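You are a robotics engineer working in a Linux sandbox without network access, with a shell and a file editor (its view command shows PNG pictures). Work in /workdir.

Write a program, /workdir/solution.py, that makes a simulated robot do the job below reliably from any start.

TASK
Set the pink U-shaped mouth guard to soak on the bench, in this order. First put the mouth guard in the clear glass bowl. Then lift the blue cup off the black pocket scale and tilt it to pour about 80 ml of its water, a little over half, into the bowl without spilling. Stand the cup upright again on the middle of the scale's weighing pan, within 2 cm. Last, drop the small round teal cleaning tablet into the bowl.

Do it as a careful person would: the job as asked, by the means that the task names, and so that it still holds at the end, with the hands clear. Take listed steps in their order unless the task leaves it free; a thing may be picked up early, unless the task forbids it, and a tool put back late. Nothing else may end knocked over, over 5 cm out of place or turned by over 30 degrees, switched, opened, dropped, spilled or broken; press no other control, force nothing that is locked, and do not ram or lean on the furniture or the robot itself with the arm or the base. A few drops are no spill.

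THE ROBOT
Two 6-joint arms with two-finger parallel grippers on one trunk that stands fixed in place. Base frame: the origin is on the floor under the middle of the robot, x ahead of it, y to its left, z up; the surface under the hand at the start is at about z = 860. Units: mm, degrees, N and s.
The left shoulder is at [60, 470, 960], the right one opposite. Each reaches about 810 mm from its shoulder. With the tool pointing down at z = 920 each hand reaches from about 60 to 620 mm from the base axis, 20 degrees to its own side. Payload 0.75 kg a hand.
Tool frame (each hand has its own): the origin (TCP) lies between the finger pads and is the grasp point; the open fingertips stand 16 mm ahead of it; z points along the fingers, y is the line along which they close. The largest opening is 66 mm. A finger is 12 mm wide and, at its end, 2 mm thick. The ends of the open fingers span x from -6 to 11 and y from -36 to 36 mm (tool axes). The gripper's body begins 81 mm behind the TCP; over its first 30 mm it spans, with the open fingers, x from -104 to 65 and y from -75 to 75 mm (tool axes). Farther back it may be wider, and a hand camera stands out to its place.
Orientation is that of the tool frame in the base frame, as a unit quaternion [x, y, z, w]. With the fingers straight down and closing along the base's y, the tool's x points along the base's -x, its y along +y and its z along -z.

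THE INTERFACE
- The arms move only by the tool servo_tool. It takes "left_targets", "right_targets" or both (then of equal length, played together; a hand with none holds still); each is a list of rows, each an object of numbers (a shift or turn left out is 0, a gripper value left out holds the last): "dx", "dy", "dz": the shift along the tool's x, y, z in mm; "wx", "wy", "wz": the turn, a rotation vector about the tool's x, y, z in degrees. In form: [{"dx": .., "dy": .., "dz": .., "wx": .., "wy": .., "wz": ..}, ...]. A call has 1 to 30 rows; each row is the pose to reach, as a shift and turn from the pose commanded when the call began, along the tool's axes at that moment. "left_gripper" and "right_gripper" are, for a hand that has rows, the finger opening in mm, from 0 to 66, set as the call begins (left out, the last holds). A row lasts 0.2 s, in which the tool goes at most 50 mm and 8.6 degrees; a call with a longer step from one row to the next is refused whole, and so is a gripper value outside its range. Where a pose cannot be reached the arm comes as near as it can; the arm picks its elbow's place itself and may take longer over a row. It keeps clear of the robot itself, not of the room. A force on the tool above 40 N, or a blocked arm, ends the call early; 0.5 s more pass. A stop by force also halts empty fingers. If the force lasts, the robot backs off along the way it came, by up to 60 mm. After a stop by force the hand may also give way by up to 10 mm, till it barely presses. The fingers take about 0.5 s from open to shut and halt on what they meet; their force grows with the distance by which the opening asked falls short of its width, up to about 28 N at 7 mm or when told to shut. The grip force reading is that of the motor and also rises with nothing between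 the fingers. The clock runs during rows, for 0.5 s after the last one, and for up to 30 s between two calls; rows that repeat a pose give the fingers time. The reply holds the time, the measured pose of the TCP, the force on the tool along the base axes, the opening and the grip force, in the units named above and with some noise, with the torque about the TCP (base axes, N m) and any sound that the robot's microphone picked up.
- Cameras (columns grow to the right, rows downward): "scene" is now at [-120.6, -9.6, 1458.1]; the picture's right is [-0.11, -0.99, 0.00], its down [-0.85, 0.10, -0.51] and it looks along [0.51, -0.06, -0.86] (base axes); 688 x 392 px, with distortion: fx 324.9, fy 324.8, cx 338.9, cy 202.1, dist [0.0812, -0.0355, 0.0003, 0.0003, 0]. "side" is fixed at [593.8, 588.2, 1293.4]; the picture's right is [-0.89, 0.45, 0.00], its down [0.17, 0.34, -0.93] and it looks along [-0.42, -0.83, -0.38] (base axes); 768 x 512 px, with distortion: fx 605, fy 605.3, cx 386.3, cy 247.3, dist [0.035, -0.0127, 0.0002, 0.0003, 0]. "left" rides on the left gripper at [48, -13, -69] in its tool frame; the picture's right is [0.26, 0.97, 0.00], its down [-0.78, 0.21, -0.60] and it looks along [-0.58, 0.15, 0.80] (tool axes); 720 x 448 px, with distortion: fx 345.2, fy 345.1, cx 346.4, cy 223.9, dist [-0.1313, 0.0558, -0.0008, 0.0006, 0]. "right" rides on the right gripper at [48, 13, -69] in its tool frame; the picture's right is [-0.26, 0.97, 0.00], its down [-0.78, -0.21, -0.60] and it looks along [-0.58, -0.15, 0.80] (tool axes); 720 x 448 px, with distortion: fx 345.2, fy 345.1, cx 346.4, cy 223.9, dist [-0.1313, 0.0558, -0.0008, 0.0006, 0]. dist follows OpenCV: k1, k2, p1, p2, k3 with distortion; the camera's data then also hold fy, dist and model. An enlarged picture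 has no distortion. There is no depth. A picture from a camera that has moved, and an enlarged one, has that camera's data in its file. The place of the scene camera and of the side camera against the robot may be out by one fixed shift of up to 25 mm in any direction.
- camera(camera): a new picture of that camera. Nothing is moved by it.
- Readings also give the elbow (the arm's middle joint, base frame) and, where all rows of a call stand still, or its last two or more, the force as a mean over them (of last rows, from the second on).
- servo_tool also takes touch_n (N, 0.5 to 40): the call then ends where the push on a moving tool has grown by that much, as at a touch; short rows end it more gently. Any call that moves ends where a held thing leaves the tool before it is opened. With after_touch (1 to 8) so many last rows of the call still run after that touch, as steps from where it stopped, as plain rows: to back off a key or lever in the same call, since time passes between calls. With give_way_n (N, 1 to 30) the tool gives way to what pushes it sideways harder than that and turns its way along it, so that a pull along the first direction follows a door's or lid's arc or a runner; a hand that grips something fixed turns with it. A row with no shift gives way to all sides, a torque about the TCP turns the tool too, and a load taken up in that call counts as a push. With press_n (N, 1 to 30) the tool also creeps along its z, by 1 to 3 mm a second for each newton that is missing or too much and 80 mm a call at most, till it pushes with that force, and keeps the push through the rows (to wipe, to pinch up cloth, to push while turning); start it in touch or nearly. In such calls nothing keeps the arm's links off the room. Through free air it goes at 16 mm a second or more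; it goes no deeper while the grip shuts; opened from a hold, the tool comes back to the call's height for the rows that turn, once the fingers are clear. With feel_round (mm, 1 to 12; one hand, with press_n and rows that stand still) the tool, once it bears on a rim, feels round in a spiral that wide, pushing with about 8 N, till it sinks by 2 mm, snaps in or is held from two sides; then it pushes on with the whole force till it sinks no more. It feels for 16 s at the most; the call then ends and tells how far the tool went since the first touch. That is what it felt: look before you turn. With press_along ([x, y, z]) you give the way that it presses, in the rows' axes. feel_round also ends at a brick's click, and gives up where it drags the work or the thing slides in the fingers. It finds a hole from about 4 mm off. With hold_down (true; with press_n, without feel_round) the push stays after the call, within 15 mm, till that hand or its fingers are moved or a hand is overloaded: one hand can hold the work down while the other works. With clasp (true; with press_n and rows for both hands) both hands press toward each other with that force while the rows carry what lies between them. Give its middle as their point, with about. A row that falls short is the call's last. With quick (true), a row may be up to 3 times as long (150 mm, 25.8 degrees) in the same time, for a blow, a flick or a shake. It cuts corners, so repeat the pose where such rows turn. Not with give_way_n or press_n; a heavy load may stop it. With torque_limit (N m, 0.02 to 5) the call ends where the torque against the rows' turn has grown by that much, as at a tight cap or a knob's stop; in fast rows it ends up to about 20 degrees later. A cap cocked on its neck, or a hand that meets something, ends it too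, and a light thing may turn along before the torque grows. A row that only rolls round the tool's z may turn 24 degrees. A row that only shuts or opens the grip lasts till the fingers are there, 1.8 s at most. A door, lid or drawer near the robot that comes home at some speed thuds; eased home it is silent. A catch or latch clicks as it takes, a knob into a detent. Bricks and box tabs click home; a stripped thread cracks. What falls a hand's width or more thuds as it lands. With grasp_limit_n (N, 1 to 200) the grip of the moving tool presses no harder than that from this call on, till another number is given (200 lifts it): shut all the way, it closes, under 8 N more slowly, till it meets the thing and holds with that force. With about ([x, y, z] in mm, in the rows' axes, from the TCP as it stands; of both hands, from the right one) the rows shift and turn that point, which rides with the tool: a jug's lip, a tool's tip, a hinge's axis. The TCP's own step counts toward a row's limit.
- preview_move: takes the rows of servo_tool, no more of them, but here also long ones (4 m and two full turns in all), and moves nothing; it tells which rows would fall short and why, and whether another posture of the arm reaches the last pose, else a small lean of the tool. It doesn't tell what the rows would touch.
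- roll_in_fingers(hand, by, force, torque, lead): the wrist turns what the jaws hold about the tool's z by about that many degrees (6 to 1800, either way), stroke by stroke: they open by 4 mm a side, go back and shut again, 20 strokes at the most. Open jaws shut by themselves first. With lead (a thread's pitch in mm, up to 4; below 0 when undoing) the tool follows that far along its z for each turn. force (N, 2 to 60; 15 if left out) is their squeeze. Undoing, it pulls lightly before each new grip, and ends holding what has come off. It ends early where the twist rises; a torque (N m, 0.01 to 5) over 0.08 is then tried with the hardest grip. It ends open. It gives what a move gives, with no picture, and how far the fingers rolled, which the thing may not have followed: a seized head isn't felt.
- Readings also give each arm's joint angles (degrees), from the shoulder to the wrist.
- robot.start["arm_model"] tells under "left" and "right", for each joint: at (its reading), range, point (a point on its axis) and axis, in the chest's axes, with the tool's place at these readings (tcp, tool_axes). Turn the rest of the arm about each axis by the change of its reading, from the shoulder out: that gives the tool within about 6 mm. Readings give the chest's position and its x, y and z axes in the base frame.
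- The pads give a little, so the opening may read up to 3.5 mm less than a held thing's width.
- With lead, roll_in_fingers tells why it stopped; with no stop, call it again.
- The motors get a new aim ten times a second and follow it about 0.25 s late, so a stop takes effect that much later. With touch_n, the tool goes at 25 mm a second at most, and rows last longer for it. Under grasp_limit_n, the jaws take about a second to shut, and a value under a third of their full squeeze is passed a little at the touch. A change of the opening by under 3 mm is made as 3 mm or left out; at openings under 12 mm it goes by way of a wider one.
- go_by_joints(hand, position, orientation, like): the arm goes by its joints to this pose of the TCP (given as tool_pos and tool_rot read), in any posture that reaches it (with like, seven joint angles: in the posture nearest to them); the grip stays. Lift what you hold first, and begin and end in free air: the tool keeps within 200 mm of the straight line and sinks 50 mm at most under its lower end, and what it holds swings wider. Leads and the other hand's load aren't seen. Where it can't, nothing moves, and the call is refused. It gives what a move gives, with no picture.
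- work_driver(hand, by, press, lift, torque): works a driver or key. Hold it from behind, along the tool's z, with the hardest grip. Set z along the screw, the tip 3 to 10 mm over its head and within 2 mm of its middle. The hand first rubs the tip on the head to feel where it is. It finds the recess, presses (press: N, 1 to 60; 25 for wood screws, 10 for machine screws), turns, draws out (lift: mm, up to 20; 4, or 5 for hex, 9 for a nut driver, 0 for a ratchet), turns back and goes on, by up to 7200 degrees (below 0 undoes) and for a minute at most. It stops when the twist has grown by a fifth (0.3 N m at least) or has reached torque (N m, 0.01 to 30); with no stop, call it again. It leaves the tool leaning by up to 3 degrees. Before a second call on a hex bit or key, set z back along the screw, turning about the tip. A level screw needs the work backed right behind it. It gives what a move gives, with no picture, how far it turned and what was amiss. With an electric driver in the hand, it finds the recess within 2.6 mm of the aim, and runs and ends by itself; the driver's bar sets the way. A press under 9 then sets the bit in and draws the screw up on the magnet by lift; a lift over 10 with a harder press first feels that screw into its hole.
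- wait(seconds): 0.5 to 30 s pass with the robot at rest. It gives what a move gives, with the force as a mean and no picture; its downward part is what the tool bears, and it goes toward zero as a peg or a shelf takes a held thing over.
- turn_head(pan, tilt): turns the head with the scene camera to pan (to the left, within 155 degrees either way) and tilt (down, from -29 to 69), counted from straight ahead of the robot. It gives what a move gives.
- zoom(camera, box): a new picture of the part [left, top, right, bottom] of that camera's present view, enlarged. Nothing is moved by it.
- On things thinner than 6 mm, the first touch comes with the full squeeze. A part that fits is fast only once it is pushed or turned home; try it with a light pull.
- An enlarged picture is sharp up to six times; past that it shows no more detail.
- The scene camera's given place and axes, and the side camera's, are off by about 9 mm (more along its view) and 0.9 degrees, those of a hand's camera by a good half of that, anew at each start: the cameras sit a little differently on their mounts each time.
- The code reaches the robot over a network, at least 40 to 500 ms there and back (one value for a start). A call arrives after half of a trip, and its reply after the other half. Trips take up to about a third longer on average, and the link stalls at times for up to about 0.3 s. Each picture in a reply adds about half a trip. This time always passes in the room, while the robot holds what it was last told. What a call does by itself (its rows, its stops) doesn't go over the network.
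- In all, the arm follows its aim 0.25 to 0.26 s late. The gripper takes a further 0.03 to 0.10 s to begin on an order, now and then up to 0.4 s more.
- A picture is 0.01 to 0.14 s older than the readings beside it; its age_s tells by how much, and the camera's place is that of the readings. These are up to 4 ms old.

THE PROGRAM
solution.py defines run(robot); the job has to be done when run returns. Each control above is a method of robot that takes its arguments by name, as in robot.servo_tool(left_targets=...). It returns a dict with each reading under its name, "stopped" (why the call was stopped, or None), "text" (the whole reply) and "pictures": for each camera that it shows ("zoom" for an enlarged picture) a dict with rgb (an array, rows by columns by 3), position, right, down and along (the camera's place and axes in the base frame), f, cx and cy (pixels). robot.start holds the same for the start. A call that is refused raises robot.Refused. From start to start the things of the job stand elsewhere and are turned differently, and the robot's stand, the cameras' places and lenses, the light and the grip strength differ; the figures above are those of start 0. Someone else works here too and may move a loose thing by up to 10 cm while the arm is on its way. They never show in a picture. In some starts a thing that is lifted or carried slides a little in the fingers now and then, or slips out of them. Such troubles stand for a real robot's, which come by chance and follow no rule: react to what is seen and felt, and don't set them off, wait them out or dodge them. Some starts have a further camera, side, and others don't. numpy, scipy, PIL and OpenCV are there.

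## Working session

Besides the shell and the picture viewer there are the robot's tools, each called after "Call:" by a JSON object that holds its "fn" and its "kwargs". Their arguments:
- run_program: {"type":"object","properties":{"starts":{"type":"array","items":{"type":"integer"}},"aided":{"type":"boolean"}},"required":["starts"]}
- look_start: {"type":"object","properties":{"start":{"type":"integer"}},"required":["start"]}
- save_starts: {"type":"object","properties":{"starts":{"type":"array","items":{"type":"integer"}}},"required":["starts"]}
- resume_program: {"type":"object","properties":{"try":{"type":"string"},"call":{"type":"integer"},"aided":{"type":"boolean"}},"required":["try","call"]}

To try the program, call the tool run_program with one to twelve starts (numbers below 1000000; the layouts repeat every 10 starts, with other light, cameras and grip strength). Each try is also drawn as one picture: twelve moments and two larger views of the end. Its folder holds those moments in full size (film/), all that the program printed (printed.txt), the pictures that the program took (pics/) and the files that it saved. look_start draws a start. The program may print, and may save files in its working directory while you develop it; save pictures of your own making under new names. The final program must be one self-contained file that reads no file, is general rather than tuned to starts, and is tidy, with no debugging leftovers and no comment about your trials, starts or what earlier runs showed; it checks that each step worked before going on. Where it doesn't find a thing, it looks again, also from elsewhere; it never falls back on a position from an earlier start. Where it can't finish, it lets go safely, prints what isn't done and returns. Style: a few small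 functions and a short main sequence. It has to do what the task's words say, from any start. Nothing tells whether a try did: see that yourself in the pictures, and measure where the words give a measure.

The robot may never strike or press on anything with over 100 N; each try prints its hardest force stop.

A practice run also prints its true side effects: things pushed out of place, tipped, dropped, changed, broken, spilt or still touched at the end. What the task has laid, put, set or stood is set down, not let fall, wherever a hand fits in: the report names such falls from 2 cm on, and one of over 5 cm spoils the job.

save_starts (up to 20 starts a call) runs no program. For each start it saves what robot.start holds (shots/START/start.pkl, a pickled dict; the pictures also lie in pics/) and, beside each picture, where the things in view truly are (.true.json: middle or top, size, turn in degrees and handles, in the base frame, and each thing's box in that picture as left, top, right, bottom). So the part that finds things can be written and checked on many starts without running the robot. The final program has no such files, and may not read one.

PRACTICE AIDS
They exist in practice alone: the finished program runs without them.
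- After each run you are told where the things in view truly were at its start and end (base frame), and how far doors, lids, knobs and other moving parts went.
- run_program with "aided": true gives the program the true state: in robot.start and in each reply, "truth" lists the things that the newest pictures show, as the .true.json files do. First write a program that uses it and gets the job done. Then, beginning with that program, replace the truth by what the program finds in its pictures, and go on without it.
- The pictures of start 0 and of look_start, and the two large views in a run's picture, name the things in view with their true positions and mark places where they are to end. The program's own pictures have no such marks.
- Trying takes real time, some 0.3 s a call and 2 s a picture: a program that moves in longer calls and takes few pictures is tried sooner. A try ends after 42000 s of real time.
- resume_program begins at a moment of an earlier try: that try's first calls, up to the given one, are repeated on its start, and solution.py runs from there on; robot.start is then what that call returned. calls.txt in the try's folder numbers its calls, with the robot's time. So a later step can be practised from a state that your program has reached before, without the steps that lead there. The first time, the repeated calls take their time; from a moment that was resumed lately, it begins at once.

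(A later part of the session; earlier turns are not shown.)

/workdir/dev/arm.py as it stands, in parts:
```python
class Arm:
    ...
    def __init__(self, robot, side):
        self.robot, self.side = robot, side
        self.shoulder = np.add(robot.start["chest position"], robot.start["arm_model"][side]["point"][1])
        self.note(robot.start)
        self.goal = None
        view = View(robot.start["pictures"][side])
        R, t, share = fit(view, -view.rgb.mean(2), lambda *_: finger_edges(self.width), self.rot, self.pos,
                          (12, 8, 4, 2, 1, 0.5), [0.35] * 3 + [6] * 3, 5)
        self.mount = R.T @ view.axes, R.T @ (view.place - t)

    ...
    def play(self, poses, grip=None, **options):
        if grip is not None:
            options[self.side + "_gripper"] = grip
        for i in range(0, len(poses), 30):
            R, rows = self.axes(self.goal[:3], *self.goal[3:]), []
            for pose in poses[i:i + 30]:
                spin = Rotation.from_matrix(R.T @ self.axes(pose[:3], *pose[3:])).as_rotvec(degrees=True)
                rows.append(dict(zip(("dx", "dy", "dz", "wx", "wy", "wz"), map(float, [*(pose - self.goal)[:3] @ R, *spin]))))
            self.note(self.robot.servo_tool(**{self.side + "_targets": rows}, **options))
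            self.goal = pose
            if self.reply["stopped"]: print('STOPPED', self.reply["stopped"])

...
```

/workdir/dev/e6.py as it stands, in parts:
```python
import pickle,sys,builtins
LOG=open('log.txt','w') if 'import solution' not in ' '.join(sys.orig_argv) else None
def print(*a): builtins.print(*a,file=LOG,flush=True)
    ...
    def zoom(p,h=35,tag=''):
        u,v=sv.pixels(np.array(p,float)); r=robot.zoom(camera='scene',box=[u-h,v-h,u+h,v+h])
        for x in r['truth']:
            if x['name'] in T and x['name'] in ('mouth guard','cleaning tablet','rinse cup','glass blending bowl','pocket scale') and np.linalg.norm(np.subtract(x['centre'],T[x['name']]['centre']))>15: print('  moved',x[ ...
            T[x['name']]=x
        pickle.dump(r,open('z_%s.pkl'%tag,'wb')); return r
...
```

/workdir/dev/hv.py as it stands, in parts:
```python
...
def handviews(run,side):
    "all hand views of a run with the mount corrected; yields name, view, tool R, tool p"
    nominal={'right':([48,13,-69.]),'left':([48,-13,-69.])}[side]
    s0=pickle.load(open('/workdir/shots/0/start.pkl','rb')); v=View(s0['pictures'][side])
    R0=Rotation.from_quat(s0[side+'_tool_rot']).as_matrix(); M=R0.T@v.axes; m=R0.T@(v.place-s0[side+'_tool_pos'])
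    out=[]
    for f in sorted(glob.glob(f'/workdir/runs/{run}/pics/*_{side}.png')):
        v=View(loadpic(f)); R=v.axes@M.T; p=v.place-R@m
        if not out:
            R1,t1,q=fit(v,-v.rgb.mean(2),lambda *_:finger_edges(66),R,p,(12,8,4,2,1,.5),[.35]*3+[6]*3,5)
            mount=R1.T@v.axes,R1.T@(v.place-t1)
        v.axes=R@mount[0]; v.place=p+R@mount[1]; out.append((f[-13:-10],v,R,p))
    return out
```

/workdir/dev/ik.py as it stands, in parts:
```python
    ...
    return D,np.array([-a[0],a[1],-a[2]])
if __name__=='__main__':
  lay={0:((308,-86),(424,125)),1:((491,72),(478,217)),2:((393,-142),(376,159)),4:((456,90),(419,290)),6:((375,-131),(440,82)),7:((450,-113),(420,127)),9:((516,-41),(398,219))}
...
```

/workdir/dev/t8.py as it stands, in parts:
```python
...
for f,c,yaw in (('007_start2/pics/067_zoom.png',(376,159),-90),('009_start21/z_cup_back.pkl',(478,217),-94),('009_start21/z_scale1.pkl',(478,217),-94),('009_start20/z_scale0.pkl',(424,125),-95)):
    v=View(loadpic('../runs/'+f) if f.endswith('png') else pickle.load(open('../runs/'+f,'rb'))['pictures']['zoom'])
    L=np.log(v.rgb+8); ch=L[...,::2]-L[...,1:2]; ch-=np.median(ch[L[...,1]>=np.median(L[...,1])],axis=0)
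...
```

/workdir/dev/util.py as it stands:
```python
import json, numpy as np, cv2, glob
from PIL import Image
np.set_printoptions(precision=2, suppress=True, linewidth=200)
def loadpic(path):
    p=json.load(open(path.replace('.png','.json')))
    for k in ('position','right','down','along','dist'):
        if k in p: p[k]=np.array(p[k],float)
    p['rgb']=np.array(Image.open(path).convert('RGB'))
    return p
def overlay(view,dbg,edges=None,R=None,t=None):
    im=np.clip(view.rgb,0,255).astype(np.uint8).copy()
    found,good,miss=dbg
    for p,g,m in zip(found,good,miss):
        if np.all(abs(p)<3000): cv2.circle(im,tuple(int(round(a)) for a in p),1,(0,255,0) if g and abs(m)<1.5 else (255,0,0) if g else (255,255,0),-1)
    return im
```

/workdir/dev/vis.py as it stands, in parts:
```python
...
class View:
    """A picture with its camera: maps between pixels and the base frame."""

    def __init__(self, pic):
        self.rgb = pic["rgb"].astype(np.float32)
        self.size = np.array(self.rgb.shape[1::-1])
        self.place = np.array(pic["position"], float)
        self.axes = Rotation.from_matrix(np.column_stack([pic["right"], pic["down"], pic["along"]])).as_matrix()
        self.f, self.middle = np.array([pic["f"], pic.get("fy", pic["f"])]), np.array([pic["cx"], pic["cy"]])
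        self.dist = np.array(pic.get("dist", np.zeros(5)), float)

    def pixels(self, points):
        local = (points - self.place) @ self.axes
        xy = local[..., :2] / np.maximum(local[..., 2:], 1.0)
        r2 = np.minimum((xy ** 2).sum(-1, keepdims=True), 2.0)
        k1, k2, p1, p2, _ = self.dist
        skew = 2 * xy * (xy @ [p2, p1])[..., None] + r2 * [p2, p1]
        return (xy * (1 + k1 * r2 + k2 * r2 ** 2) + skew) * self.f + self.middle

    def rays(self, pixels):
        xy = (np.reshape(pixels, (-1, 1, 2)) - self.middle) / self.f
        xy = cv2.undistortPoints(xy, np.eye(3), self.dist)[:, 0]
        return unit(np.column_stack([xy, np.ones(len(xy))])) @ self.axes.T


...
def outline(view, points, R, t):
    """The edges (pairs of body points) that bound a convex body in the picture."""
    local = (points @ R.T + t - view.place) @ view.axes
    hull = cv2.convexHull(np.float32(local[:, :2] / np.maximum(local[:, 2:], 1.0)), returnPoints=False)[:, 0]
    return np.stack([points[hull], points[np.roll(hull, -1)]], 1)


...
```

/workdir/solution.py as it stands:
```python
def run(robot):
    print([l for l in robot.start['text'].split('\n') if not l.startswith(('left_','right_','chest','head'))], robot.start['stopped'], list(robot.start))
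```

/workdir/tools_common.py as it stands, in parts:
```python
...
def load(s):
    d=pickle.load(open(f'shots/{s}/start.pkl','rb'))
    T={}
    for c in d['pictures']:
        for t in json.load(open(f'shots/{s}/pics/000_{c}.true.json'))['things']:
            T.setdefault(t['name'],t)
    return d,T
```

View /tmp/m.png

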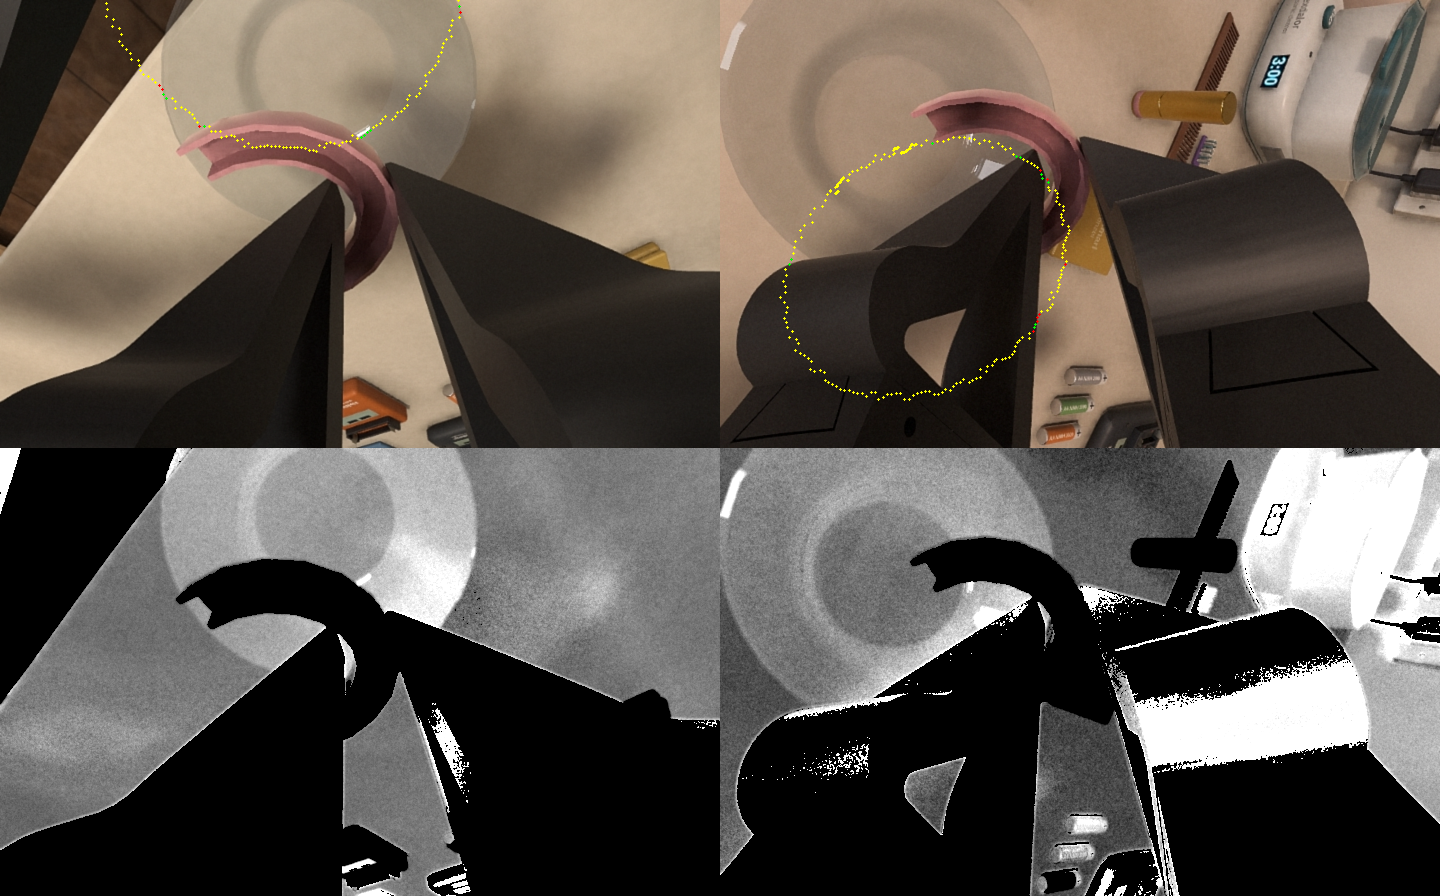

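```bash
cd /workdir/dev; cat > t10.py <<'E'
import numpy as np
def vol(tilt,r0,r1,h):
    z=(np.arange(400)+.5)/400*h; r=r0+(r1-r0)*z/h
    x=np.clip((r1-(h-z)/np.tan(np.radians(tilt)))/r,-1,1)
    return (r*r*(np.arccos(x)-x*np.sqrt(1-x*x))).sum()*h/400/1000
for g in ((28,34,92),(27.5,33.5,91),(28.5,34.5,92),(27,33,90)):
    print(g,[(t,round(vol(t,*g))) for t in (30,40,45,50,55,60,65.8,68.3,72,76,80,85)])
E
python3 t10.py
```

```text
(28, 34, 92) [(30, 211), (40, 183), (45, 166), (50, 147), (55, 124), (60, 98), (65.8, 68), (68.3, 56), (72, 40), (76, 25), (80, 12), (85, 1)]
(27.5, 33.5, 91) [(30, 202), (40, 175), (45, 159), (50, 141), (55, 119), (60, 94), (65.8, 66), (68.3, 54), (72, 38), (76, 24), (80, 11), (85, 1)]
(28.5, 34.5, 92) [(30, 217), (40, 188), (45, 170), (50, 150), (55, 127), (60, 99), (65.8, 69), (68.3, 57), (72, 40), (76, 25), (80, 12), (85, 1)]
(27, 33, 90) [(30, 194), (40, 168), (45, 153), (50, 135), (55, 115), (60, 90), (65.8, 63), (68.3, 52), (72, 37), (76, 23), (80, 11), (85, 1)]
```

```bash
cd /workdir/dev; cat > main.py <<'E'
"""Sets a mouth guard to soak: guard into the bowl, 80 ml from the cup, cup back on the scale, tablet into the bowl.

The head camera finds the things and reads the scale; the hand cameras guide the last part of each reach.
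Units are mm, degrees and grams, in the base frame.
"""
from collections import namedtuple

import cv2
import numpy as np
from scipy.spatial.transform import Rotation

UP, LEVEL = np.array([0.0, 0.0, 1.0]), np.eye(3)
BENCH, PAN = 860.0, 879.0
WORK_AREA = np.array([400.0, -40.0, BENCH])
TIPS = 16.0                      # how far the fingertips stand ahead of the TCP
SIDE_PITCH = 35.0                # how far the hand points down while it holds the cup upright
WATER, LEAST_WATER = 80, 69      # grams to pour, and the least that counts as that
TILT_BY_WEIGHT = (62, 72, 85, 99, 115, 127, 155, 180, 202, 236), (85, 80, 76, 72, 68.3, 65.8, 60, 55, 50, 40)

# A flat thing: its hue against the bench (log red/green + j log blue/green), its sides and the height of its middle.
Patch = namedtuple("Patch", "name hue sides z")
GUARD = Patch("the mouth guard", 0.30 + 0.10j, (39, 56), BENCH + 5)
TABLET = Patch("the tablet", -0.65 + 0.04j, (19, 21), BENCH + 4)
DISPLAY = Patch("the scale's display", -0.13 + 0j, (20, 50), PAN - 2)

# How dark the figures 0 to 9 of the display are, in 8 rows of 6 cells.
FIGURES = """@@FIGURES@@""".split()


class Trouble(Exception):
    """A step did not go as it should."""


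def check(condition, complaint):
    if not condition:
        raise Trouble(complaint)


# ---------------------------------------------------------------- geometry

def turn(vector):
    return Rotation.from_rotvec(vector, degrees=True).as_matrix()


def unit(v):
    return v / np.linalg.norm(v, axis=-1, keepdims=True)


def apart(a, b):
    return np.linalg.norm((a - b)[..., :2], axis=-1)


def grid(*spans):
    """All shifts within the (half width, step) of each axis."""
    return np.stack(np.meshgrid(*[np.arange(-half, half + 0.1, step) for half, step in spans]), -1).reshape(-1, 3)


def cone(foot, top, height):
    angles = np.linspace(0, 2 * np.pi, 48, endpoint=False)
    return np.array([[r * np.cos(a), r * np.sin(a), z] for r, z in ((foot, 0), (top, height)) for a in angles])


CUP, BOWL = cone(30, 36, 95), cone(45, 58, 51)


# ---------------------------------------------------------------- pictures

class View:
    """A picture with its camera: maps between pixels and the base frame."""

    def __init__(self, picture):
        self.rgb = picture["rgb"].astype(np.float32)
        self.size = np.array(self.rgb.shape[1::-1])
        self.place = np.array(picture["position"], float)
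        self.axes = Rotation.from_matrix(np.column_stack([picture[k] for k in ("right", "down", "along")])).as_matrix()
        self.f = np.array([picture["f"], picture.get("fy", picture["f"])])
        self.middle = np.array([picture["cx"], picture["cy"]])
        self.dist = np.array(picture.get("dist", np.zeros(5)), float)

    def pixels(self, points):
        local = (points - self.place) @ self.axes
        xy = local[..., :2] / np.maximum(local[..., 2:], 1.0)
        r2 = np.minimum((xy ** 2).sum(-1, keepdims=True), 2.0)
        k1, k2, p1, p2, _ = self.dist
        skew = 2 * xy * (xy @ [p2, p1])[..., None] + r2 * [p2, p1]
        return (xy * (1 + k1 * r2 + k2 * r2 ** 2) + skew) * self.f + self.middle

    def points(self, pixels, z):
        xy = cv2.undistortPoints(((pixels - self.middle) / self.f)[:, None], np.eye(3), self.dist)[:, 0]
        rays = np.column_stack([xy, np.ones(len(xy))]) @ self.axes.T
        return self.place + rays * (z - self.place[2]) / np.minimum(rays[:, 2:], -0.05)

    def per_mm(self, place):
        return self.f[0] / np.linalg.norm(place - self.place)

    def shades(self):
        """The hue and the log brightness of each pixel, both counted from the bench's."""
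        red, green, blue = np.log(cv2.GaussianBlur(self.rgb, (0, 0), 0.8) + 8).transpose(2, 0, 1)
        bench = green >= np.median(green)
        red, blue, green = (image - np.median(image[bench]) for image in (red - green, blue - green, green))
        return red + 1j * blue, green


def sample(image, pixels):
    return cv2.remap(image, np.float32(pixels), None, cv2.INTER_LINEAR, borderValue=np.nan)


def find_patch(view, patch, near, reach, rise=0.0):
    """The points of the flat thing within reach of a place whose colour and size fit best."""
    hue, light = view.shades()
    likeness = hue / patch.hue
    mask = (likeness.real - abs(likeness.imag) > 0.45) & (abs(likeness) < 2) & (light > -1.6)
    _, labels, stats, _ = cv2.connectedComponentsWithStats(np.uint8(mask))
    best, found = 0.35, None
    for label in 1 + np.flatnonzero(stats[1:, cv2.CC_STAT_AREA] > 30):
        points = view.points(np.argwhere(labels == label)[:, ::-1], patch.z + rise)
        sides = np.sort(cv2.minAreaRect(np.float32(points[:, :2]))[1])
        misfit = abs(np.log(sides / patch.sides + 1e-6)).max()
        if misfit < best and apart(points.mean(0), near) < reach:
            best, found = misfit, points
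    check(found is not None, patch.name + " is not to be seen")
    return found


def outline(view, body, R, t):
    """The edges (pairs of body points) that bound a convex body in the picture."""
    local = (body @ R.T + t - view.place) @ view.axes
    hull = cv2.convexHull(np.float32(local[:, :2] / np.maximum(local[:, 2:], 1.0)), returnPoints=False)[:, 0]
    return np.stack([body[hull], body[np.roll(hull, -1)]], 1)


def spread(view, edges, R, t, count):
    """Body points spread evenly along the edges, with their pixels and outward normals."""
    along = edges[:, 1] - edges[:, 0]
    ends = np.cumsum(np.linalg.norm(along, axis=1))
    way = (np.arange(count) + 0.5) * ends[-1] / count
    i = np.searchsorted(ends, way)
    points = edges[i, 1] - unit(along[i]) * (ends[i] - way)[:, None]
    pixels = view.pixels(points @ R.T + t)
    tangents = unit(view.pixels((points + 0.1 * unit(along[i])) @ R.T + t) - pixels + 1e-9)
    return points, pixels, tangents[:, ::-1] * [1, -1]


def search(view, image, body, R, t, shifts, gap):
    """Of the shifted places of a body, the one where the image falls off all along its outline."""
    points, _, normals = spread(view, outline(view, body, R, t), R, t, 60)
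    across = normals * gap * view.per_mm(t)
    image = cv2.GaussianBlur(image, (5, 5), 0)
    scores = []
    for part in np.array_split(shifts, len(shifts) // 20000 + 1):
        pixels = view.pixels(points @ R.T + t + part[:, None])
        fall = sample(image, pixels - across) - sample(image, pixels + across)
        scores.extend(np.nansum(np.clip(fall, -1, 1), axis=1))
    return t + shifts[np.argmax(scores)]


def fit(view, image, edges_at, R, t, reaches, slack, least):
    """Moves a body till its edges lie where the image falls off. Gives its pose and the share of edge that fits."""
    image, slack, x = cv2.GaussianBlur(image, (7, 7), 1.2), np.array(slack, float), np.zeros(6)
    for reach in np.array(reaches) * view.per_mm(t):
        now = turn(x[:3]) @ R, t + x[3:]
        points, pixels, normals = spread(view, edges_at(*now), *now, 240)
        steps = np.arange(-np.ceil(max(reach, 3)), np.ceil(max(reach, 3)) + 0.1, 0.5)
        profiles = sample(image, pixels[:, None] + steps[:, None] * normals[:, None])
        fall = np.nan_to_num(-np.gradient(profiles, 0.5, axis=1))
        k = np.clip((fall * (1 - 0.4 * (steps / steps[-1]) ** 2)).argmax(1), 1, len(steps) - 2)
        a, b, c = (fall[np.arange(len(k)), k + j] for j in (-1, 0, 1))
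        found = pixels + normals * (steps[k] + 0.25 * np.clip((a - c) / (a - 2 * b + c - 1e-9), -2, 2))[:, None]

        def misses(x):
            moved = view.pixels(points @ (turn(x[:3]) @ R).T + t + x[3:])
            return ((moved - found) * normals).sum(1) * (b > least)

        soft = max(0.5, 0.2 * reach)
        for _ in range(5):
            miss = misses(x)
            slopes = np.column_stack([(misses(x + d) - miss) / 0.01 for d in 0.01 * np.eye(6)])
            weights = 0.25 / (soft ** 2 + miss ** 2) / (1 + (miss / (3 * soft)) ** 2)
            x = x - np.linalg.solve(slopes.T * weights @ slopes + np.diag(slack ** -2),
                                    slopes.T @ (weights * miss) + x / slack ** 2)
    return turn(x[:3]) @ R, t + x[3:], np.mean((b > least) & (abs(misses(x)) < 1.5))


def see_cup(view, R, t, reach):
    """The pose of the cup (its axes and the middle of its foot) near the one expected."""
    blueness = (view.rgb[..., 2] - view.rgb[..., 0]) / 40
    t = search(view, blueness, CUP, R, t, grid((reach, 3), (reach, 3), (reach * 0.6, reach * 0.3)) @ view.axes.T, 3)
    R, t, share = fit(view, blueness, lambda *pose: outline(view, CUP, *pose), R, t,
                      (8, 5, 3, 2, 1), (3, 3, 3, 20, 20, 20), 0.035)
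    check(share > 0.25, "the cup is not to be seen")
    return R, t


def see_bowl(view, near, reach):
    """The middle of the bowl's foot. Glass shows as a little bluer and darker than the bench behind it."""
    hue, light = view.shades()
    glass = np.float32((hue.imag - hue.real - 0.15 * light) / 0.025)
    glass[(abs(hue) > 0.12) | (light < -1.1)] = np.nan
    t = search(view, glass, BOWL, LEVEL, near, grid((reach, 4), (reach, 4), (0, 1)), 4)
    t = search(view, glass, BOWL, LEVEL, t, grid((16, 2), (16, 2), (12, 4)), 2.5)
    _, t, share = fit(view, glass, lambda *pose: outline(view, BOWL, *pose), LEVEL, t,
                      (4, 3, 2, 1.5), (2, 2, 2, 15, 15, 8), 0.13)
    check(share > 0.2, "the bowl is not to be seen")
    return t


def display_pose(points):
    """The middle of the scale's display, and the ways to its right and to its top."""
    middle, sides, angle = cv2.minAreaRect(np.float32(points[:, :2]))
    right = turn(UP * (angle if sides[0] > sides[1] else angle + 90))[:, 0]
    right = right * -np.sign(right[1])
    return np.array([*middle, DISPLAY.z]), right, np.cross(UP, right)


def figure_at(view, middle, right, top):
    """The 8 by 6 cells of the figure that stands at this place of the display."""
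    across, down = np.meshgrid(np.linspace(-4.4, 4.4, 24), np.linspace(-6.5, 6.5, 32))
    ink = -sample(view.rgb.mean(2), view.pixels(middle + across[..., None] * right - down[..., None] * top))
    cells = cv2.resize(ink, (6, 8), interpolation=cv2.INTER_AREA).ravel()
    return unit(cells - cells.mean())


def read_display(view, middle, right, top):
    """The grams that the scale shows; its text is centred."""
    figures = np.array([list(map(int, cells)) for cells in FIGURES], float)
    figures = unit(figures - figures.mean(1, keepdims=True))
    for count in (3, 2):
        places = [middle + right * (9.1 * (i - (count - 1) / 2) - 7.4) + top * 1.6 for i in range(count)]
        matches = np.array([[figures @ figure_at(view, place + shift, right, top) for place in places]
                            for shift in grid((1, 0.5), (1, 0.5), (0, 1))]).max(0)
        if matches.max(1).min() > 0.85:
            return int("".join(map(str, matches.argmax(1))))
    raise Trouble("the scale cannot be read")


def finger_edges(width):
    corners = np.array([[14.2, 15.5, -15.3], [7.7, 2.1, 16.1], [7.7, 0, 16.1], [-2.1, 0, 16.1], [-18.5, 4.5, -30.3]])
    one = (corners + [0, width / 2, 0])[[[1, 0], [3, 2], [4, 3]]]
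    return np.concatenate([one, one[:, ::-1] * [1, -1, 1]])


# ---------------------------------------------------------------- the robot

class Head:
    """The head camera. Its places are true among themselves, but lie a little off from where the arms feel them."""

    def __init__(self, robot):
        self.robot, self.rise, self.pan = robot, 0.0, None

    def face(self, pan):
        if pan != self.pan:
            self.robot.turn_head(pan=pan, tilt=48)
            self.wide, self.pan = View(self.robot.camera(camera="scene")["pictures"]["scene"]), pan

    def look(self, place, radius):
        half = self.wide.per_mm(place) * radius * self.wide.size / self.wide.size[1]
        middle = np.clip(self.wide.pixels(place - self.rise * UP), half, self.wide.size - half)
        box = [*map(float, middle - half), *map(float, middle + half)]
        view = View(self.robot.zoom(camera="scene", box=box)["pictures"]["zoom"])
        view.place[2] += self.rise
        return view

    def survey(self, find):
        """What find makes of the work area; where it fails, the head looks to either side as well."""
        for pan in (0, -20, 20):
            self.face(pan)
            try:
                return find(self.look(WORK_AREA + [0, 9 * pan, 0], 250))
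            except Trouble as trouble:
                last = trouble
        raise last

    def patch(self, patch):
        def find(view):
            near = find_patch(view, patch, WORK_AREA, 430).mean(0)
            return find_patch(self.look(near, 80), patch, near, 30)
        return self.survey(find)

    def bowl_near(self, near, reach):
        return see_bowl(self.look(near + 25 * UP, 75 + 0.7 * reach), near, reach)

    def bowl(self):
        return self.survey(lambda view: self.bowl_near(see_bowl(view, WORK_AREA, 300), 24))

    def scale(self):
        """The middle of the weighing pan, the cup's foot and the grams shown."""
        def find(view):
            near = find_patch(view, DISPLAY, WORK_AREA, 430).mean(0)
            view = self.look(near, 75)
            middle, right, top = display_pose(find_patch(view, DISPLAY, near, 30))
            pan = middle + 14.5 * right + 64.4 * top + 2 * UP
            _, foot = see_cup(self.look(pan + 45 * UP, 100), LEVEL, pan, 48)
            return pan, foot, read_display(view, middle, right, top)
        return self.survey(find)


class Arm:
    """An arm with its camera. A pose is x, y, z, pitch and roll; the hand's heading follows from its place."""

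    def __init__(self, robot, side, yaw):
        self.robot, self.side, self.yaw = robot, side, yaw
        self.shoulder = np.add(robot.start["chest position"], robot.start["arm_model"][side]["point"][1])
        self.bench = BENCH
        self.note(robot.start)
        view = View(robot.start["pictures"][side])
        R, t, _ = fit(view, -view.rgb.mean(2), lambda *_: finger_edges(self.width), self.rot, self.pos,
                      (12, 8, 4, 2, 1, 0.5), (0.35, 0.35, 0.35, 6, 6, 6), 4)
        self.mount = R.T @ view.axes, R.T @ (view.place - t)

    def note(self, reply):
        self.pos, self.width = np.array(reply[self.side + "_tool_pos"]), reply[self.side + "_width"]
        self.rot = Rotation.from_quat(reply[self.side + "_tool_rot"]).as_matrix()

    def axes(self, place, pitch=-90, roll=0):
        """The tool's axes; by default a level frame: ahead, left, up. The yaw keeps the wrist off its dead point."""
        x, y, _ = place - self.shoulder
        heading = np.degrees(np.arctan2(y, x)) + self.yaw
        return Rotation.from_euler("ZYZ", [heading, 90 + pitch, roll], degrees=True).as_matrix()

    def steepest(self, place):
        """The steepest pitch at which the arm reaches this place."""
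        for pitch in range(90, 24, -1):
            if np.linalg.norm(place - 200 * self.axes(place, pitch)[:, 2] - self.shoulder) < 588:
                return pitch
        raise Trouble("a thing is out of reach")

    def look(self):
        view = View(self.robot.camera(camera=self.side)["pictures"][self.side])
        view.axes, view.place = self.rot @ self.mount[0], self.pos + self.rot @ self.mount[1]
        return view

    def park(self):
        """Goes by the joints to a place beside the work area, out of the head's sight."""
        place = self.shoulder + [240, 0, 190]
        self.goal, self.goal_axes = np.array([*place, 90, 0]), self.axes(place, 90)
        self.note(self.robot.go_by_joints(hand=self.side, position=place.tolist(), like=[0, 0, 0, 80, 0, 100, 0],
                                          orientation=Rotation.from_matrix(self.goal_axes).as_quat().tolist()))

    def play(self, poses, grip=None, **options):
        """Goes through the poses, one a row. With touch_n it ends at a touch."""
        if grip is not None:
            options[self.side + "_gripper"] = grip
        for first in range(0, len(poses), 30):
            rows = []
            for pose in poses[first:first + 30]:
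                axes = self.axes(pose[:3], *pose[3:])
                spin = Rotation.from_matrix(self.goal_axes.T @ axes).as_rotvec(degrees=True)
                shift = (pose - self.goal)[:3] @ self.goal_axes
                rows.append(dict(zip(("dx", "dy", "dz", "wx", "wy", "wz"), map(float, [*shift, *spin]))))
            reply = self.robot.servo_tool(**{self.side + "_targets": rows}, **options)
            self.note(reply)
            if reply["stopped"] or "out of reach" in reply["text"]:
                self.adopt()
                return check("touch_n" in options and reply["stopped"], "the %s arm was held up" % self.side)
            self.goal, self.goal_axes = pose, axes

    def adopt(self):
        """Takes the measured pose as the commanded one, as the robot does after a stop."""
        frame = self.axes(self.pos)
        ahead, _, up = self.rot[:, 2] @ frame
        pitch = np.degrees(np.arctan2(-up, ahead))
        x, y, _ = self.rot[:, 0] @ self.axes(self.pos, pitch)
        self.goal, self.goal_axes = np.array([*self.pos, pitch, np.degrees(np.arctan2(y, x))]), self.rot

    def move(self, place=None, pitch=None, roll=None, step=25, **options):
        goal = np.array([*(self.goal[:3] if place is None else place),
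                         self.goal[3] if pitch is None else pitch, self.goal[4] if roll is None else roll])
        way = goal - self.goal
        count = int(np.ceil(max(1, np.linalg.norm(way[:3]) / step, abs(way[3:]).sum() / 4.5)))
        self.play([self.goal + way * i / count for i in range(1, count + 1)], **options)

    def shift(self, way, **options):
        self.move(self.goal[:3] + way, **options)

    def steer(self, place, pitch=None, roll=None, step=8, **options):
        """Moves so that the reading, which trails the command, comes to this place."""
        self.move(self.goal[:3] + place - self.pos, pitch, roll, step, **options)

    def grip(self, width, force=200):
        self.play([self.goal, self.goal], grip=width, grasp_limit_n=force)

    def holds(self, least, most):
        self.note(self.robot.wait(seconds=0.5))
        return least < self.width < most


# ---------------------------------------------------------------- the mouth guard and the tablet

def pinch(arm, patch, spot, front, depth):
    """Picks a flat thing off the bench by its foremost part, of this depth, closing the fingers along front."""
    x, y, _ = front @ arm.axes(spot, 90)
    roll = (np.degrees(np.arctan2(-x, y)) + 90) % 180 - 90
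    arm.move(spot + 150 * UP, min(arm.steepest(spot + 150 * UP), 90), roll, grip=40)
    for look, height in enumerate((90, 58, 36, 28, 28, 28, 28, 28, 28)):
        points = find_patch(arm.look(), patch, spot, 45 if look else 90, arm.bench - BENCH)
        spot = points[points @ front > (points @ front).max() - depth].mean(0)
        if look > 3 and apart(spot, arm.pos) < 2.5:
            break
        arm.steer(spot + height * UP, arm.steepest(spot + height * UP))
    check(apart(spot, arm.pos) < 6, "the hand does not come over " + patch.name)
    arm.steer(np.array([*spot[:2], arm.bench + TIPS - 14]), step=2, touch_n=8)
    arm.bench = np.clip(arm.pos[2] - TIPS, BENCH - 8, BENCH + 8)
    arm.grip(0, 15)
    arm.taken = arm.pos, *arm.goal[3:]
    arm.shift(125 * UP, pitch=arm.steepest(spot + 150 * UP), step=15)


def let_go_in_bowl(arm, bowl, roll, widths, tcp_for):
    """Carries what the hand holds into the bowl and opens there; tcp_for(axes) is the TCP's place from its foot."""
    pitch = arm.steepest(bowl + 14 * arm.axes(bowl)[:, 0] + 85 * UP)
    axes = arm.axes(bowl, pitch, roll)
    arm.move(bowl + 60 * UP - 100 * axes[:, 2], pitch, roll)
    bowl = see_bowl(arm.look(), bowl, 48)
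    arm.steer(bowl + 60 * UP - 75 * axes[:, 2])
    place = see_bowl(arm.look(), bowl, 16) + tcp_for(axes)
    check(arm.holds(*widths), "it slipped out of the fingers")
    for height in (50, 18, 0):
        arm.steer(place + height * UP, step=6)
    arm.grip(arm.width + 12)
    arm.shift(45 * UP - 30 * axes[:, 2], step=8)
    arm.shift(40 * UP - 50 * axes[:, 2])


def front_of(points):
    """The way from a U's open side, the longest edge of its hull, to its bend."""
    hull = points[cv2.convexHull(np.float32(points[:, :2]), returnPoints=False)[:, 0]]
    edges = np.roll(hull, -1, axis=0) - hull
    longest = np.linalg.norm(edges, axis=1).argmax()
    across = np.cross(UP, unit(edges[longest]))
    return across * np.sign(across @ (points.mean(0) - hull[longest]))


class Job:
    """The three steps. Each looks how things stand, says True if it is done, and else has a go at it."""

    def __init__(self, robot):
        self.head, self.left, self.right = Head(robot), Arm(robot, "left", -20), Arm(robot, "right", 0)
        self.full, self.miss = None, np.zeros(3)
        self.left.park()
        self.right.park()

    def level_head(self):
        """The cup's size tells how high the head camera truly is."""
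        self.head.rise += PAN - self.head.scale()[1][2]
        return True

    def put_guard_in(self):
        arm, bowl, widths = self.right, self.head.bowl(), (5, 20)
        if not arm.holds(*widths):
            points = self.head.patch(GUARD)
            if apart(points.mean(0), bowl) < 42:
                return True
            front = front_of(points)
            pinch(arm, GUARD, points.mean(0) + 12 * front, front, 9)
            self.ends = -37 * np.sign(front @ arm.rot[:, 1])
            check(arm.holds(*widths), "the mouth guard is not in the fingers")

        def tcp_for(axes):
            lowest = min((axes @ [0, y, TIPS])[2] for y in (0, self.ends))
            return 13 * arm.axes(bowl)[:, 0] + (10 - lowest) * UP
        let_go_in_bowl(arm, bowl, -90 * np.sign(self.ends), widths, tcp_for)

    def drop_tablet_in(self):
        arm, bowl, widths = self.right, self.head.bowl(), (12, 24)
        if not arm.holds(*widths):
            spot = self.head.patch(TABLET).mean(0)
            if apart(spot, bowl) < 48:
                return True
            pinch(arm, TABLET, spot, arm.axes(spot)[:, 1], 30)
            check(arm.holds(*widths), "the tablet is not in the fingers")
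        let_go_in_bowl(arm, bowl, 0, widths, lambda axes: 36 * UP - 14 * axes[:, 2])

    def pour_water(self):
        pan, foot, grams = self.head.scale()
        self.full = self.full or grams
        poured = self.full - grams
        if poured:
            print("The scale shows %d g less, with the cup %.0f mm off the middle." % (poured, apart(foot, pan)))
            self.miss += (foot - pan) * [1, 1, 0]
        if poured >= LEAST_WATER and apart(foot, pan) < 12:
            return True
        bowl = self.head.bowl()
        cup = HeldCup(self.left, foot)
        try:
            cup.lift()
            if poured < LEAST_WATER:
                for _ in range(3):
                    cup.hover(bowl, self.full - WATER)
                    bowl, before = self.head.bowl_near(bowl, 120), bowl
                    if apart(bowl, before) < 15:
                        break
                cup.pour(bowl, grams, self.full - WATER)
        finally:
            cup.stand(pan - self.miss)


# ---------------------------------------------------------------- the cup

class HeldCup:
    """The cup, gripped from the side near its foot. Places given to it are the head's."""

    def __init__(self, arm, foot):
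        """Reaches round the cup and grips it, looking anew before each step."""
        self.arm = arm
        frame = arm.axes(foot)
        arm.move(foot + frame @ [-100, 0, 170], grip=66)
        arm.move(foot + frame @ [-100, 0, 45], SIDE_PITCH, step=20)
        arm.move(roll=-15)       # the wrist's play now lies as it will in the pour
        R, t = see_cup(arm.look(), LEVEL, foot, 48)
        self.up = R[:, 2] @ arm.axes(arm.pos)
        self.axis = UP @ arm.axes(foot, SIDE_PITCH)
        for back, rise in ((75, 28), (56, 18), (42, 11), (30, 6)):
            frame = arm.axes(t)
            arm.steer(t + R[:, 2] * (20 + rise) - back * frame[:, 0], *(self.attitude(t, R[:, 2]) if back > 50 else ()))
            R, t = see_cup(arm.look(), R, t, 18)
        check(abs((t + 20 * R[:, 2] - arm.pos) @ arm.axes(t)[:, 1]) < 4, "the fingers are not in line with the cup")
        arm.steer(t + 22 * R[:, 2] - 15 * frame[:, 0], step=5)
        arm.steer(t + 20 * R[:, 2], step=5)
        arm.grip(0, 20)
        self.offset, self.stood = t - foot, R[:, 2]
        self.axes, self.foot = arm.rot.T @ R, (t - arm.pos) @ arm.rot

    def attitude(self, place, up):
        """The pitch and roll that set the cup's axis along up."""
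        ahead, left, _ = np.degrees((up - self.arm.axes(place, SIDE_PITCH) @ self.axis) @ self.arm.axes(place))
        return SIDE_PITCH + ahead, -left / np.cos(np.radians(SIDE_PITCH))

    def look(self):
        """Measures how the cup sits in the fingers now."""
        arm = self.arm
        R, t = see_cup(arm.look(), arm.rot @ self.axes, arm.pos + arm.rot @ self.foot, 12)
        self.axes, self.axis, self.foot = arm.rot.T @ R, R[:, 2] @ arm.rot, (t - arm.pos) @ arm.rot

    def lift(self):
        check(self.arm.holds(50, 65), "the cup is not in the fingers")
        self.arm.shift(135 * UP, step=10)
        check(self.arm.holds(50, 65), "the cup slipped out of the fingers")
        self.look()

    def roll_for(self, tilt, place, axes):
        """How far a hand at this place, with these axes, has to roll to tilt the cup by so much."""
        rolls = np.arange(0, -140, -0.1)
        cosines = turn(np.outer(rolls, UP)) @ self.axis @ axes.T @ self.arm.axes(place) @ self.up
        return rolls[np.argmax(cosines < np.cos(np.radians(tilt)))]

    def pouring_place(self, bowl, grams):
        """Where the TCP must be for the lip to end low over the bowl, a little short of its middle."""
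        tilt, place = np.interp(grams, *TILT_BY_WEIGHT), bowl
        for _ in range(5):
            axes = self.arm.axes(place, SIDE_PITCH)
            axes = axes @ turn(UP * self.roll_for(tilt, place, axes))
            axis = axes @ self.axis
            lip = axes @ self.foot + 95 * axis + 36 * unit(axis * axis[2] - UP)
            place = bowl + self.offset + 74 * UP - 15 * unit(axis * [1, 1, 0]) - lip
        return place

    def hover(self, bowl, grams):
        self.arm.move(self.pouring_place(bowl, grams) + 100 * UP, SIDE_PITCH, 0, step=15)

    def pour(self, bowl, grams, wanted):
        """Tilts briskly, since a trickle would run down the cup's wall, till the cup weighs what is wanted."""
        arm = self.arm
        self.look()
        place = self.pouring_place(bowl, wanted)
        ready = self.roll_for(min(np.interp(grams, *TILT_BY_WEIGHT) - 14, 50), place, arm.axes(place, SIDE_PITCH))
        arm.move(place + 45 * UP, step=10)
        arm.move(place + 25 * UP, roll=ready)
        self.look()
        arm.steer(self.pouring_place(bowl, wanted))
        rolls = ready + self.roll_for(np.interp(wanted, *TILT_BY_WEIGHT), arm.pos, arm.rot) * np.linspace(0, 1, 6)
        try:
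            arm.play([np.array([*arm.goal[:4], roll]) for roll in (*rolls[1:], *[rolls[-1]] * 5, *rolls[::-1])])
        finally:
            arm.shift(40 * UP, roll=0)
            arm.shift(60 * UP, step=15)

    def stand(self, pan):
        """Stands the cup on this place, lets go and draws the hand back level, so that it can't take the cup along."""
        arm, foot = self.arm, pan + self.offset
        if arm.pos[2] > foot[2] + 60:
            arm.move(foot + 135 * UP, step=15)
            self.look()
            attitude = self.attitude(foot, self.stood)
            place = foot - arm.axes(foot, *attitude) @ self.foot
            arm.move(place + 32 * UP, *attitude, step=10)
            for height in (12, 3, -2):
                arm.steer(place + height * UP, step=4)
        arm.grip(66)
        arm.shift(arm.axes(foot) @ [-50, 0, 8], step=5)


# ---------------------------------------------------------------- the sequence

def clear(arm):
    """Takes the hand up and away; a hand that points ahead draws back first."""
    if arm.pos[2] < BENCH + 220:
        if arm.pos[2] < BENCH + 120 and arm.goal[3] < 42:
            arm.shift(arm.axes(arm.pos) @ [-55, 0, 20], step=10)
        arm.move(np.array([*(arm.pos - 30 * arm.axes(arm.pos)[:, 0])[:2], BENCH + 200]), arm.goal[3])
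        arm.park()


def run(robot):
    job = Job(robot)
    steps = [(job.level_head, "finding the scale"), (job.put_guard_in, "putting the mouth guard in the bowl"),
             (job.pour_water, "pouring the water"), (job.drop_tablet_in, "dropping the tablet in the bowl")]
    for index, (step, name) in enumerate(steps):
        for _ in range(6):
            try:
                if step():
                    break
            except (Trouble, robot.Refused) as trouble:
                print("Trouble in %s: %s." % (name, trouble))
            clear(job.left)
            clear(job.right)
        else:
            print("Not done: " + ", ".join(name for _, name in steps[index:]) + ".")
            return
    print("Done.")
E
cat > wrap.py <<'E'


# ===== development wrapper
import pickle as _pk, sys as _sys, builtins as _bi, traceback as _tb
np.set_printoptions(precision=1, suppress=True, linewidth=220)
_S = dict(log=None, n=0, T={}, time=0)
def _log(*a):
    if _S['log']: _bi.print(*a, file=_S['log'], flush=True)
def print(*a):
    _bi.print(*a); _log('>>', *a)
def _who(d=2):
    f = _sys._getframe(d); out = []
    while f and len(out) < 2:
        if f.f_code.co_name not in ('play', 'move', 'shift', 'steer', 'grip', '_play', 'run', '_call', '<lambda>', 'look', 'w', 'find', 'survey'): out.append(f.f_code.co_name)
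        f = f.f_back
    return out[0]
_NAMES = {'mouth guard': 'g', 'cleaning tablet': 't', 'rinse cup': 'c', 'glass blending bowl': 'b', 'pocket scale pan': 'p'}
class _Spy:
    def __init__(s, r): s.r = r; s.start = r.start; s.Refused = r.Refused
    def __getattr__(s, k):
        def _call(**kw):
            r = getattr(s.r, k)(**kw); _S['n'] += 1; _S['last'] = r; _S['time'] = r.get('time', _S['time'])
            if r.get('stopped'): _log('   STOPPED', r['stopped'][:110])
            for l in r['text'].split('\n'):
                if 'out of reach' in l or 'sound' in l or 'hear' in l or 'left the' in l: _log('   TEXT', l[:150])
            for x in r.get('truth') or []:
                n = _NAMES.get(x['name'])
                if n:
                    c = np.array(x.get('centre', x.get('top')), float)
                    if n not in _S['T'] or np.linalg.norm(c - _S['T'][n]) > 2.5: _log('      true', n, c, 'tilt', x['tilt'], '#%d' % _S['n'])
                    if n not in _S['T'] or np.linalg.norm(c - _S['T'][n]) > 2.5: _S['T'][n] = c
            return r
        return _call
_play0 = Arm.play
def _play(s, poses, grip=None, **o):
    try: _play0(s, poses, grip, **o)
    finally: _log('#%d' % _S['n'], s.side[0], _who(), 'pos', s.pos, 'att', s.goal[3:], 'lag', s.goal[:3] - s.pos, 'w', s.width, 'F', np.array(_S['last'][s.side + '_force']).round())
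Arm.play = _play
_fit0 = fit
def fit(*a):
    R, t, q = _fit0(*a); _log('  #%d fit' % _S['n'], _who(), t, 'axis', R[:, 2] * 57.3, 'q %.2f' % q); return R, t, q
def _rec(name):
    f = globals()[name]
    def w(view, *a):
        item = dict(view=dict(view.__dict__, rgb=np.uint8(view.rgb)), args=[tuple(x) if isinstance(x, Patch) else x for x in a], out=None)
        try:
            item['out'] = f(view, *a)
            if name == 'find_patch': _log('  #%d patch' % _S['n'], a[0].name[4:10], item['out'].mean(0), np.sort(cv2.minAreaRect(np.float32(item['out'][:, :2]))[1]))
            return item['out']
        finally:
            if _S['log']: _pk.dump(item, open('v%03d_%s.pkl' % (_S['n'], name), 'wb'))
    globals()[name] = w
for _n in ('find_patch', 'see_cup', 'see_bowl', 'read_display'): _rec(_n)
_run0 = run
def run(robot):
    _S['log'] = open('log.txt', 'w')
    try: _run0(_Spy(robot))
    except Exception: _log(_tb.format_exc()); raise
E
cat > /workdir/mk.sh <<'E'
#!/bin/bash
# mk.sh [final] : build solution.py
cd /workdir; python3 - "$@" <<'P'
import sys
s=open('dev/main.py').read().replace('@@FIGURES@@',open('dev/figures.txt').read())
if sys.argv[1:]!=['final']: s+=open('dev/wrap.py').read()+''.join('\n'+a for a in sys.argv[1:])+'\n'
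open('solution.py','w').write(s)
P
python3 -c "import solution"
E
cat > figs.py <<'E'
# build digit templates from labelled display pictures
import sys,pickle,glob; sys.path.insert(0,'/workdir/dev')
from util import loadpic
src=open('/workdir/dev/main.py').read().replace('@@FIGURES@@','0'); exec(src)
def getview(f):
    if f.endswith('png'): return View(loadpic(f))
    d=pickle.load(open(f,'rb'))
    if 'pictures' in d: return View(d['pictures']['zoom'])
    v=View.__new__(View); v.__dict__=d['view']; v.rgb=np.float32(v.rgb); return v
if __name__=='__main__':
    L=[l.split() for l in open('/workdir/dev/labels.txt')]; acc={}; ims=[]
    for f,txt in L:
        v=getview('/workdir/runs/'+f)
        for _ in range(2):
            P=find_patch(v,DISPLAY,WORK_AREA,600); sides=np.sort(cv2.minAreaRect(np.float32(P[:,:2]))[1])
            if 'read_display' not in f: v.place[2]=DISPLAY.z+(v.place[2]-DISPLAY.z)*(49.8/sides[1]) if _==0 else v.place[2]
        m,r,t=display_pose(P); n=len(txt)
        a,d=np.meshgrid(np.linspace(-26,26,209),np.linspace(-11,11,89)); im=np.uint8(np.nan_to_num(sample(v.rgb,v.pixels(m+a[...,None]*r-d[...,None]*t))))
        for i,ch in enumerate(txt):
            x=9.1*(i-(n-1)/2)-7.4; acc.setdefault(int(ch),[]).append(figure_at(v,m+r*x+t*1.6,r,t))
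            cv2.rectangle(im,(int(104+4*(x-4.4)),int(44-4*8.1)),(int(104+4*(x+4.4)),int(44+4*4.9)),(255,0,0),1)
        ims.append(im); print(txt,sides.round(1),end=' ')
    out=[]
    for k in range(10):
        c=np.mean(acc[k],0) if k in acc else np.random.RandomState(k).rand(48)
        out.append(''.join(str(int(round(x))) for x in 9*(c-c.min())/np.ptp(c)))
    print({k:len(x) for k,x in sorted(acc.items())})
    open('/workdir/dev/figures.txt','w').write('\n'+'\n'.join('    '+' '.join(out[i:i+2]) for i in range(0,10,2))+'\n')
    ims=ims[-8:]; cv2.imwrite('/tmp/m.png',cv2.resize(np.hstack(ims),None,fx=1,fy=1)[...,::-1])
E
cat > labels.txt <<'E'
007_start2/pics/067_zoom.png 0
008_start2/pics/006_zoom.png 195
008_start2/pics/048_zoom.png 118
009_start21/z_scale0.pkl 195
009_start21/z_scale1.pkl 128
009_start21/z_cup_back.pkl 0
009_start20/z_scale0.pkl 195
E
python3 figs.py
```

```text
0 [21.4 49.8] 195 [21.3 49.8] 118 [21.1 49.8] 195 [21.5 49.8] 128 [21.1 49.8] 0 [21.7 49.8] 195 [21.2 49.8] {0: 2, 1: 6, 2: 1, 5: 3, 8: 2, 9: 3}
```

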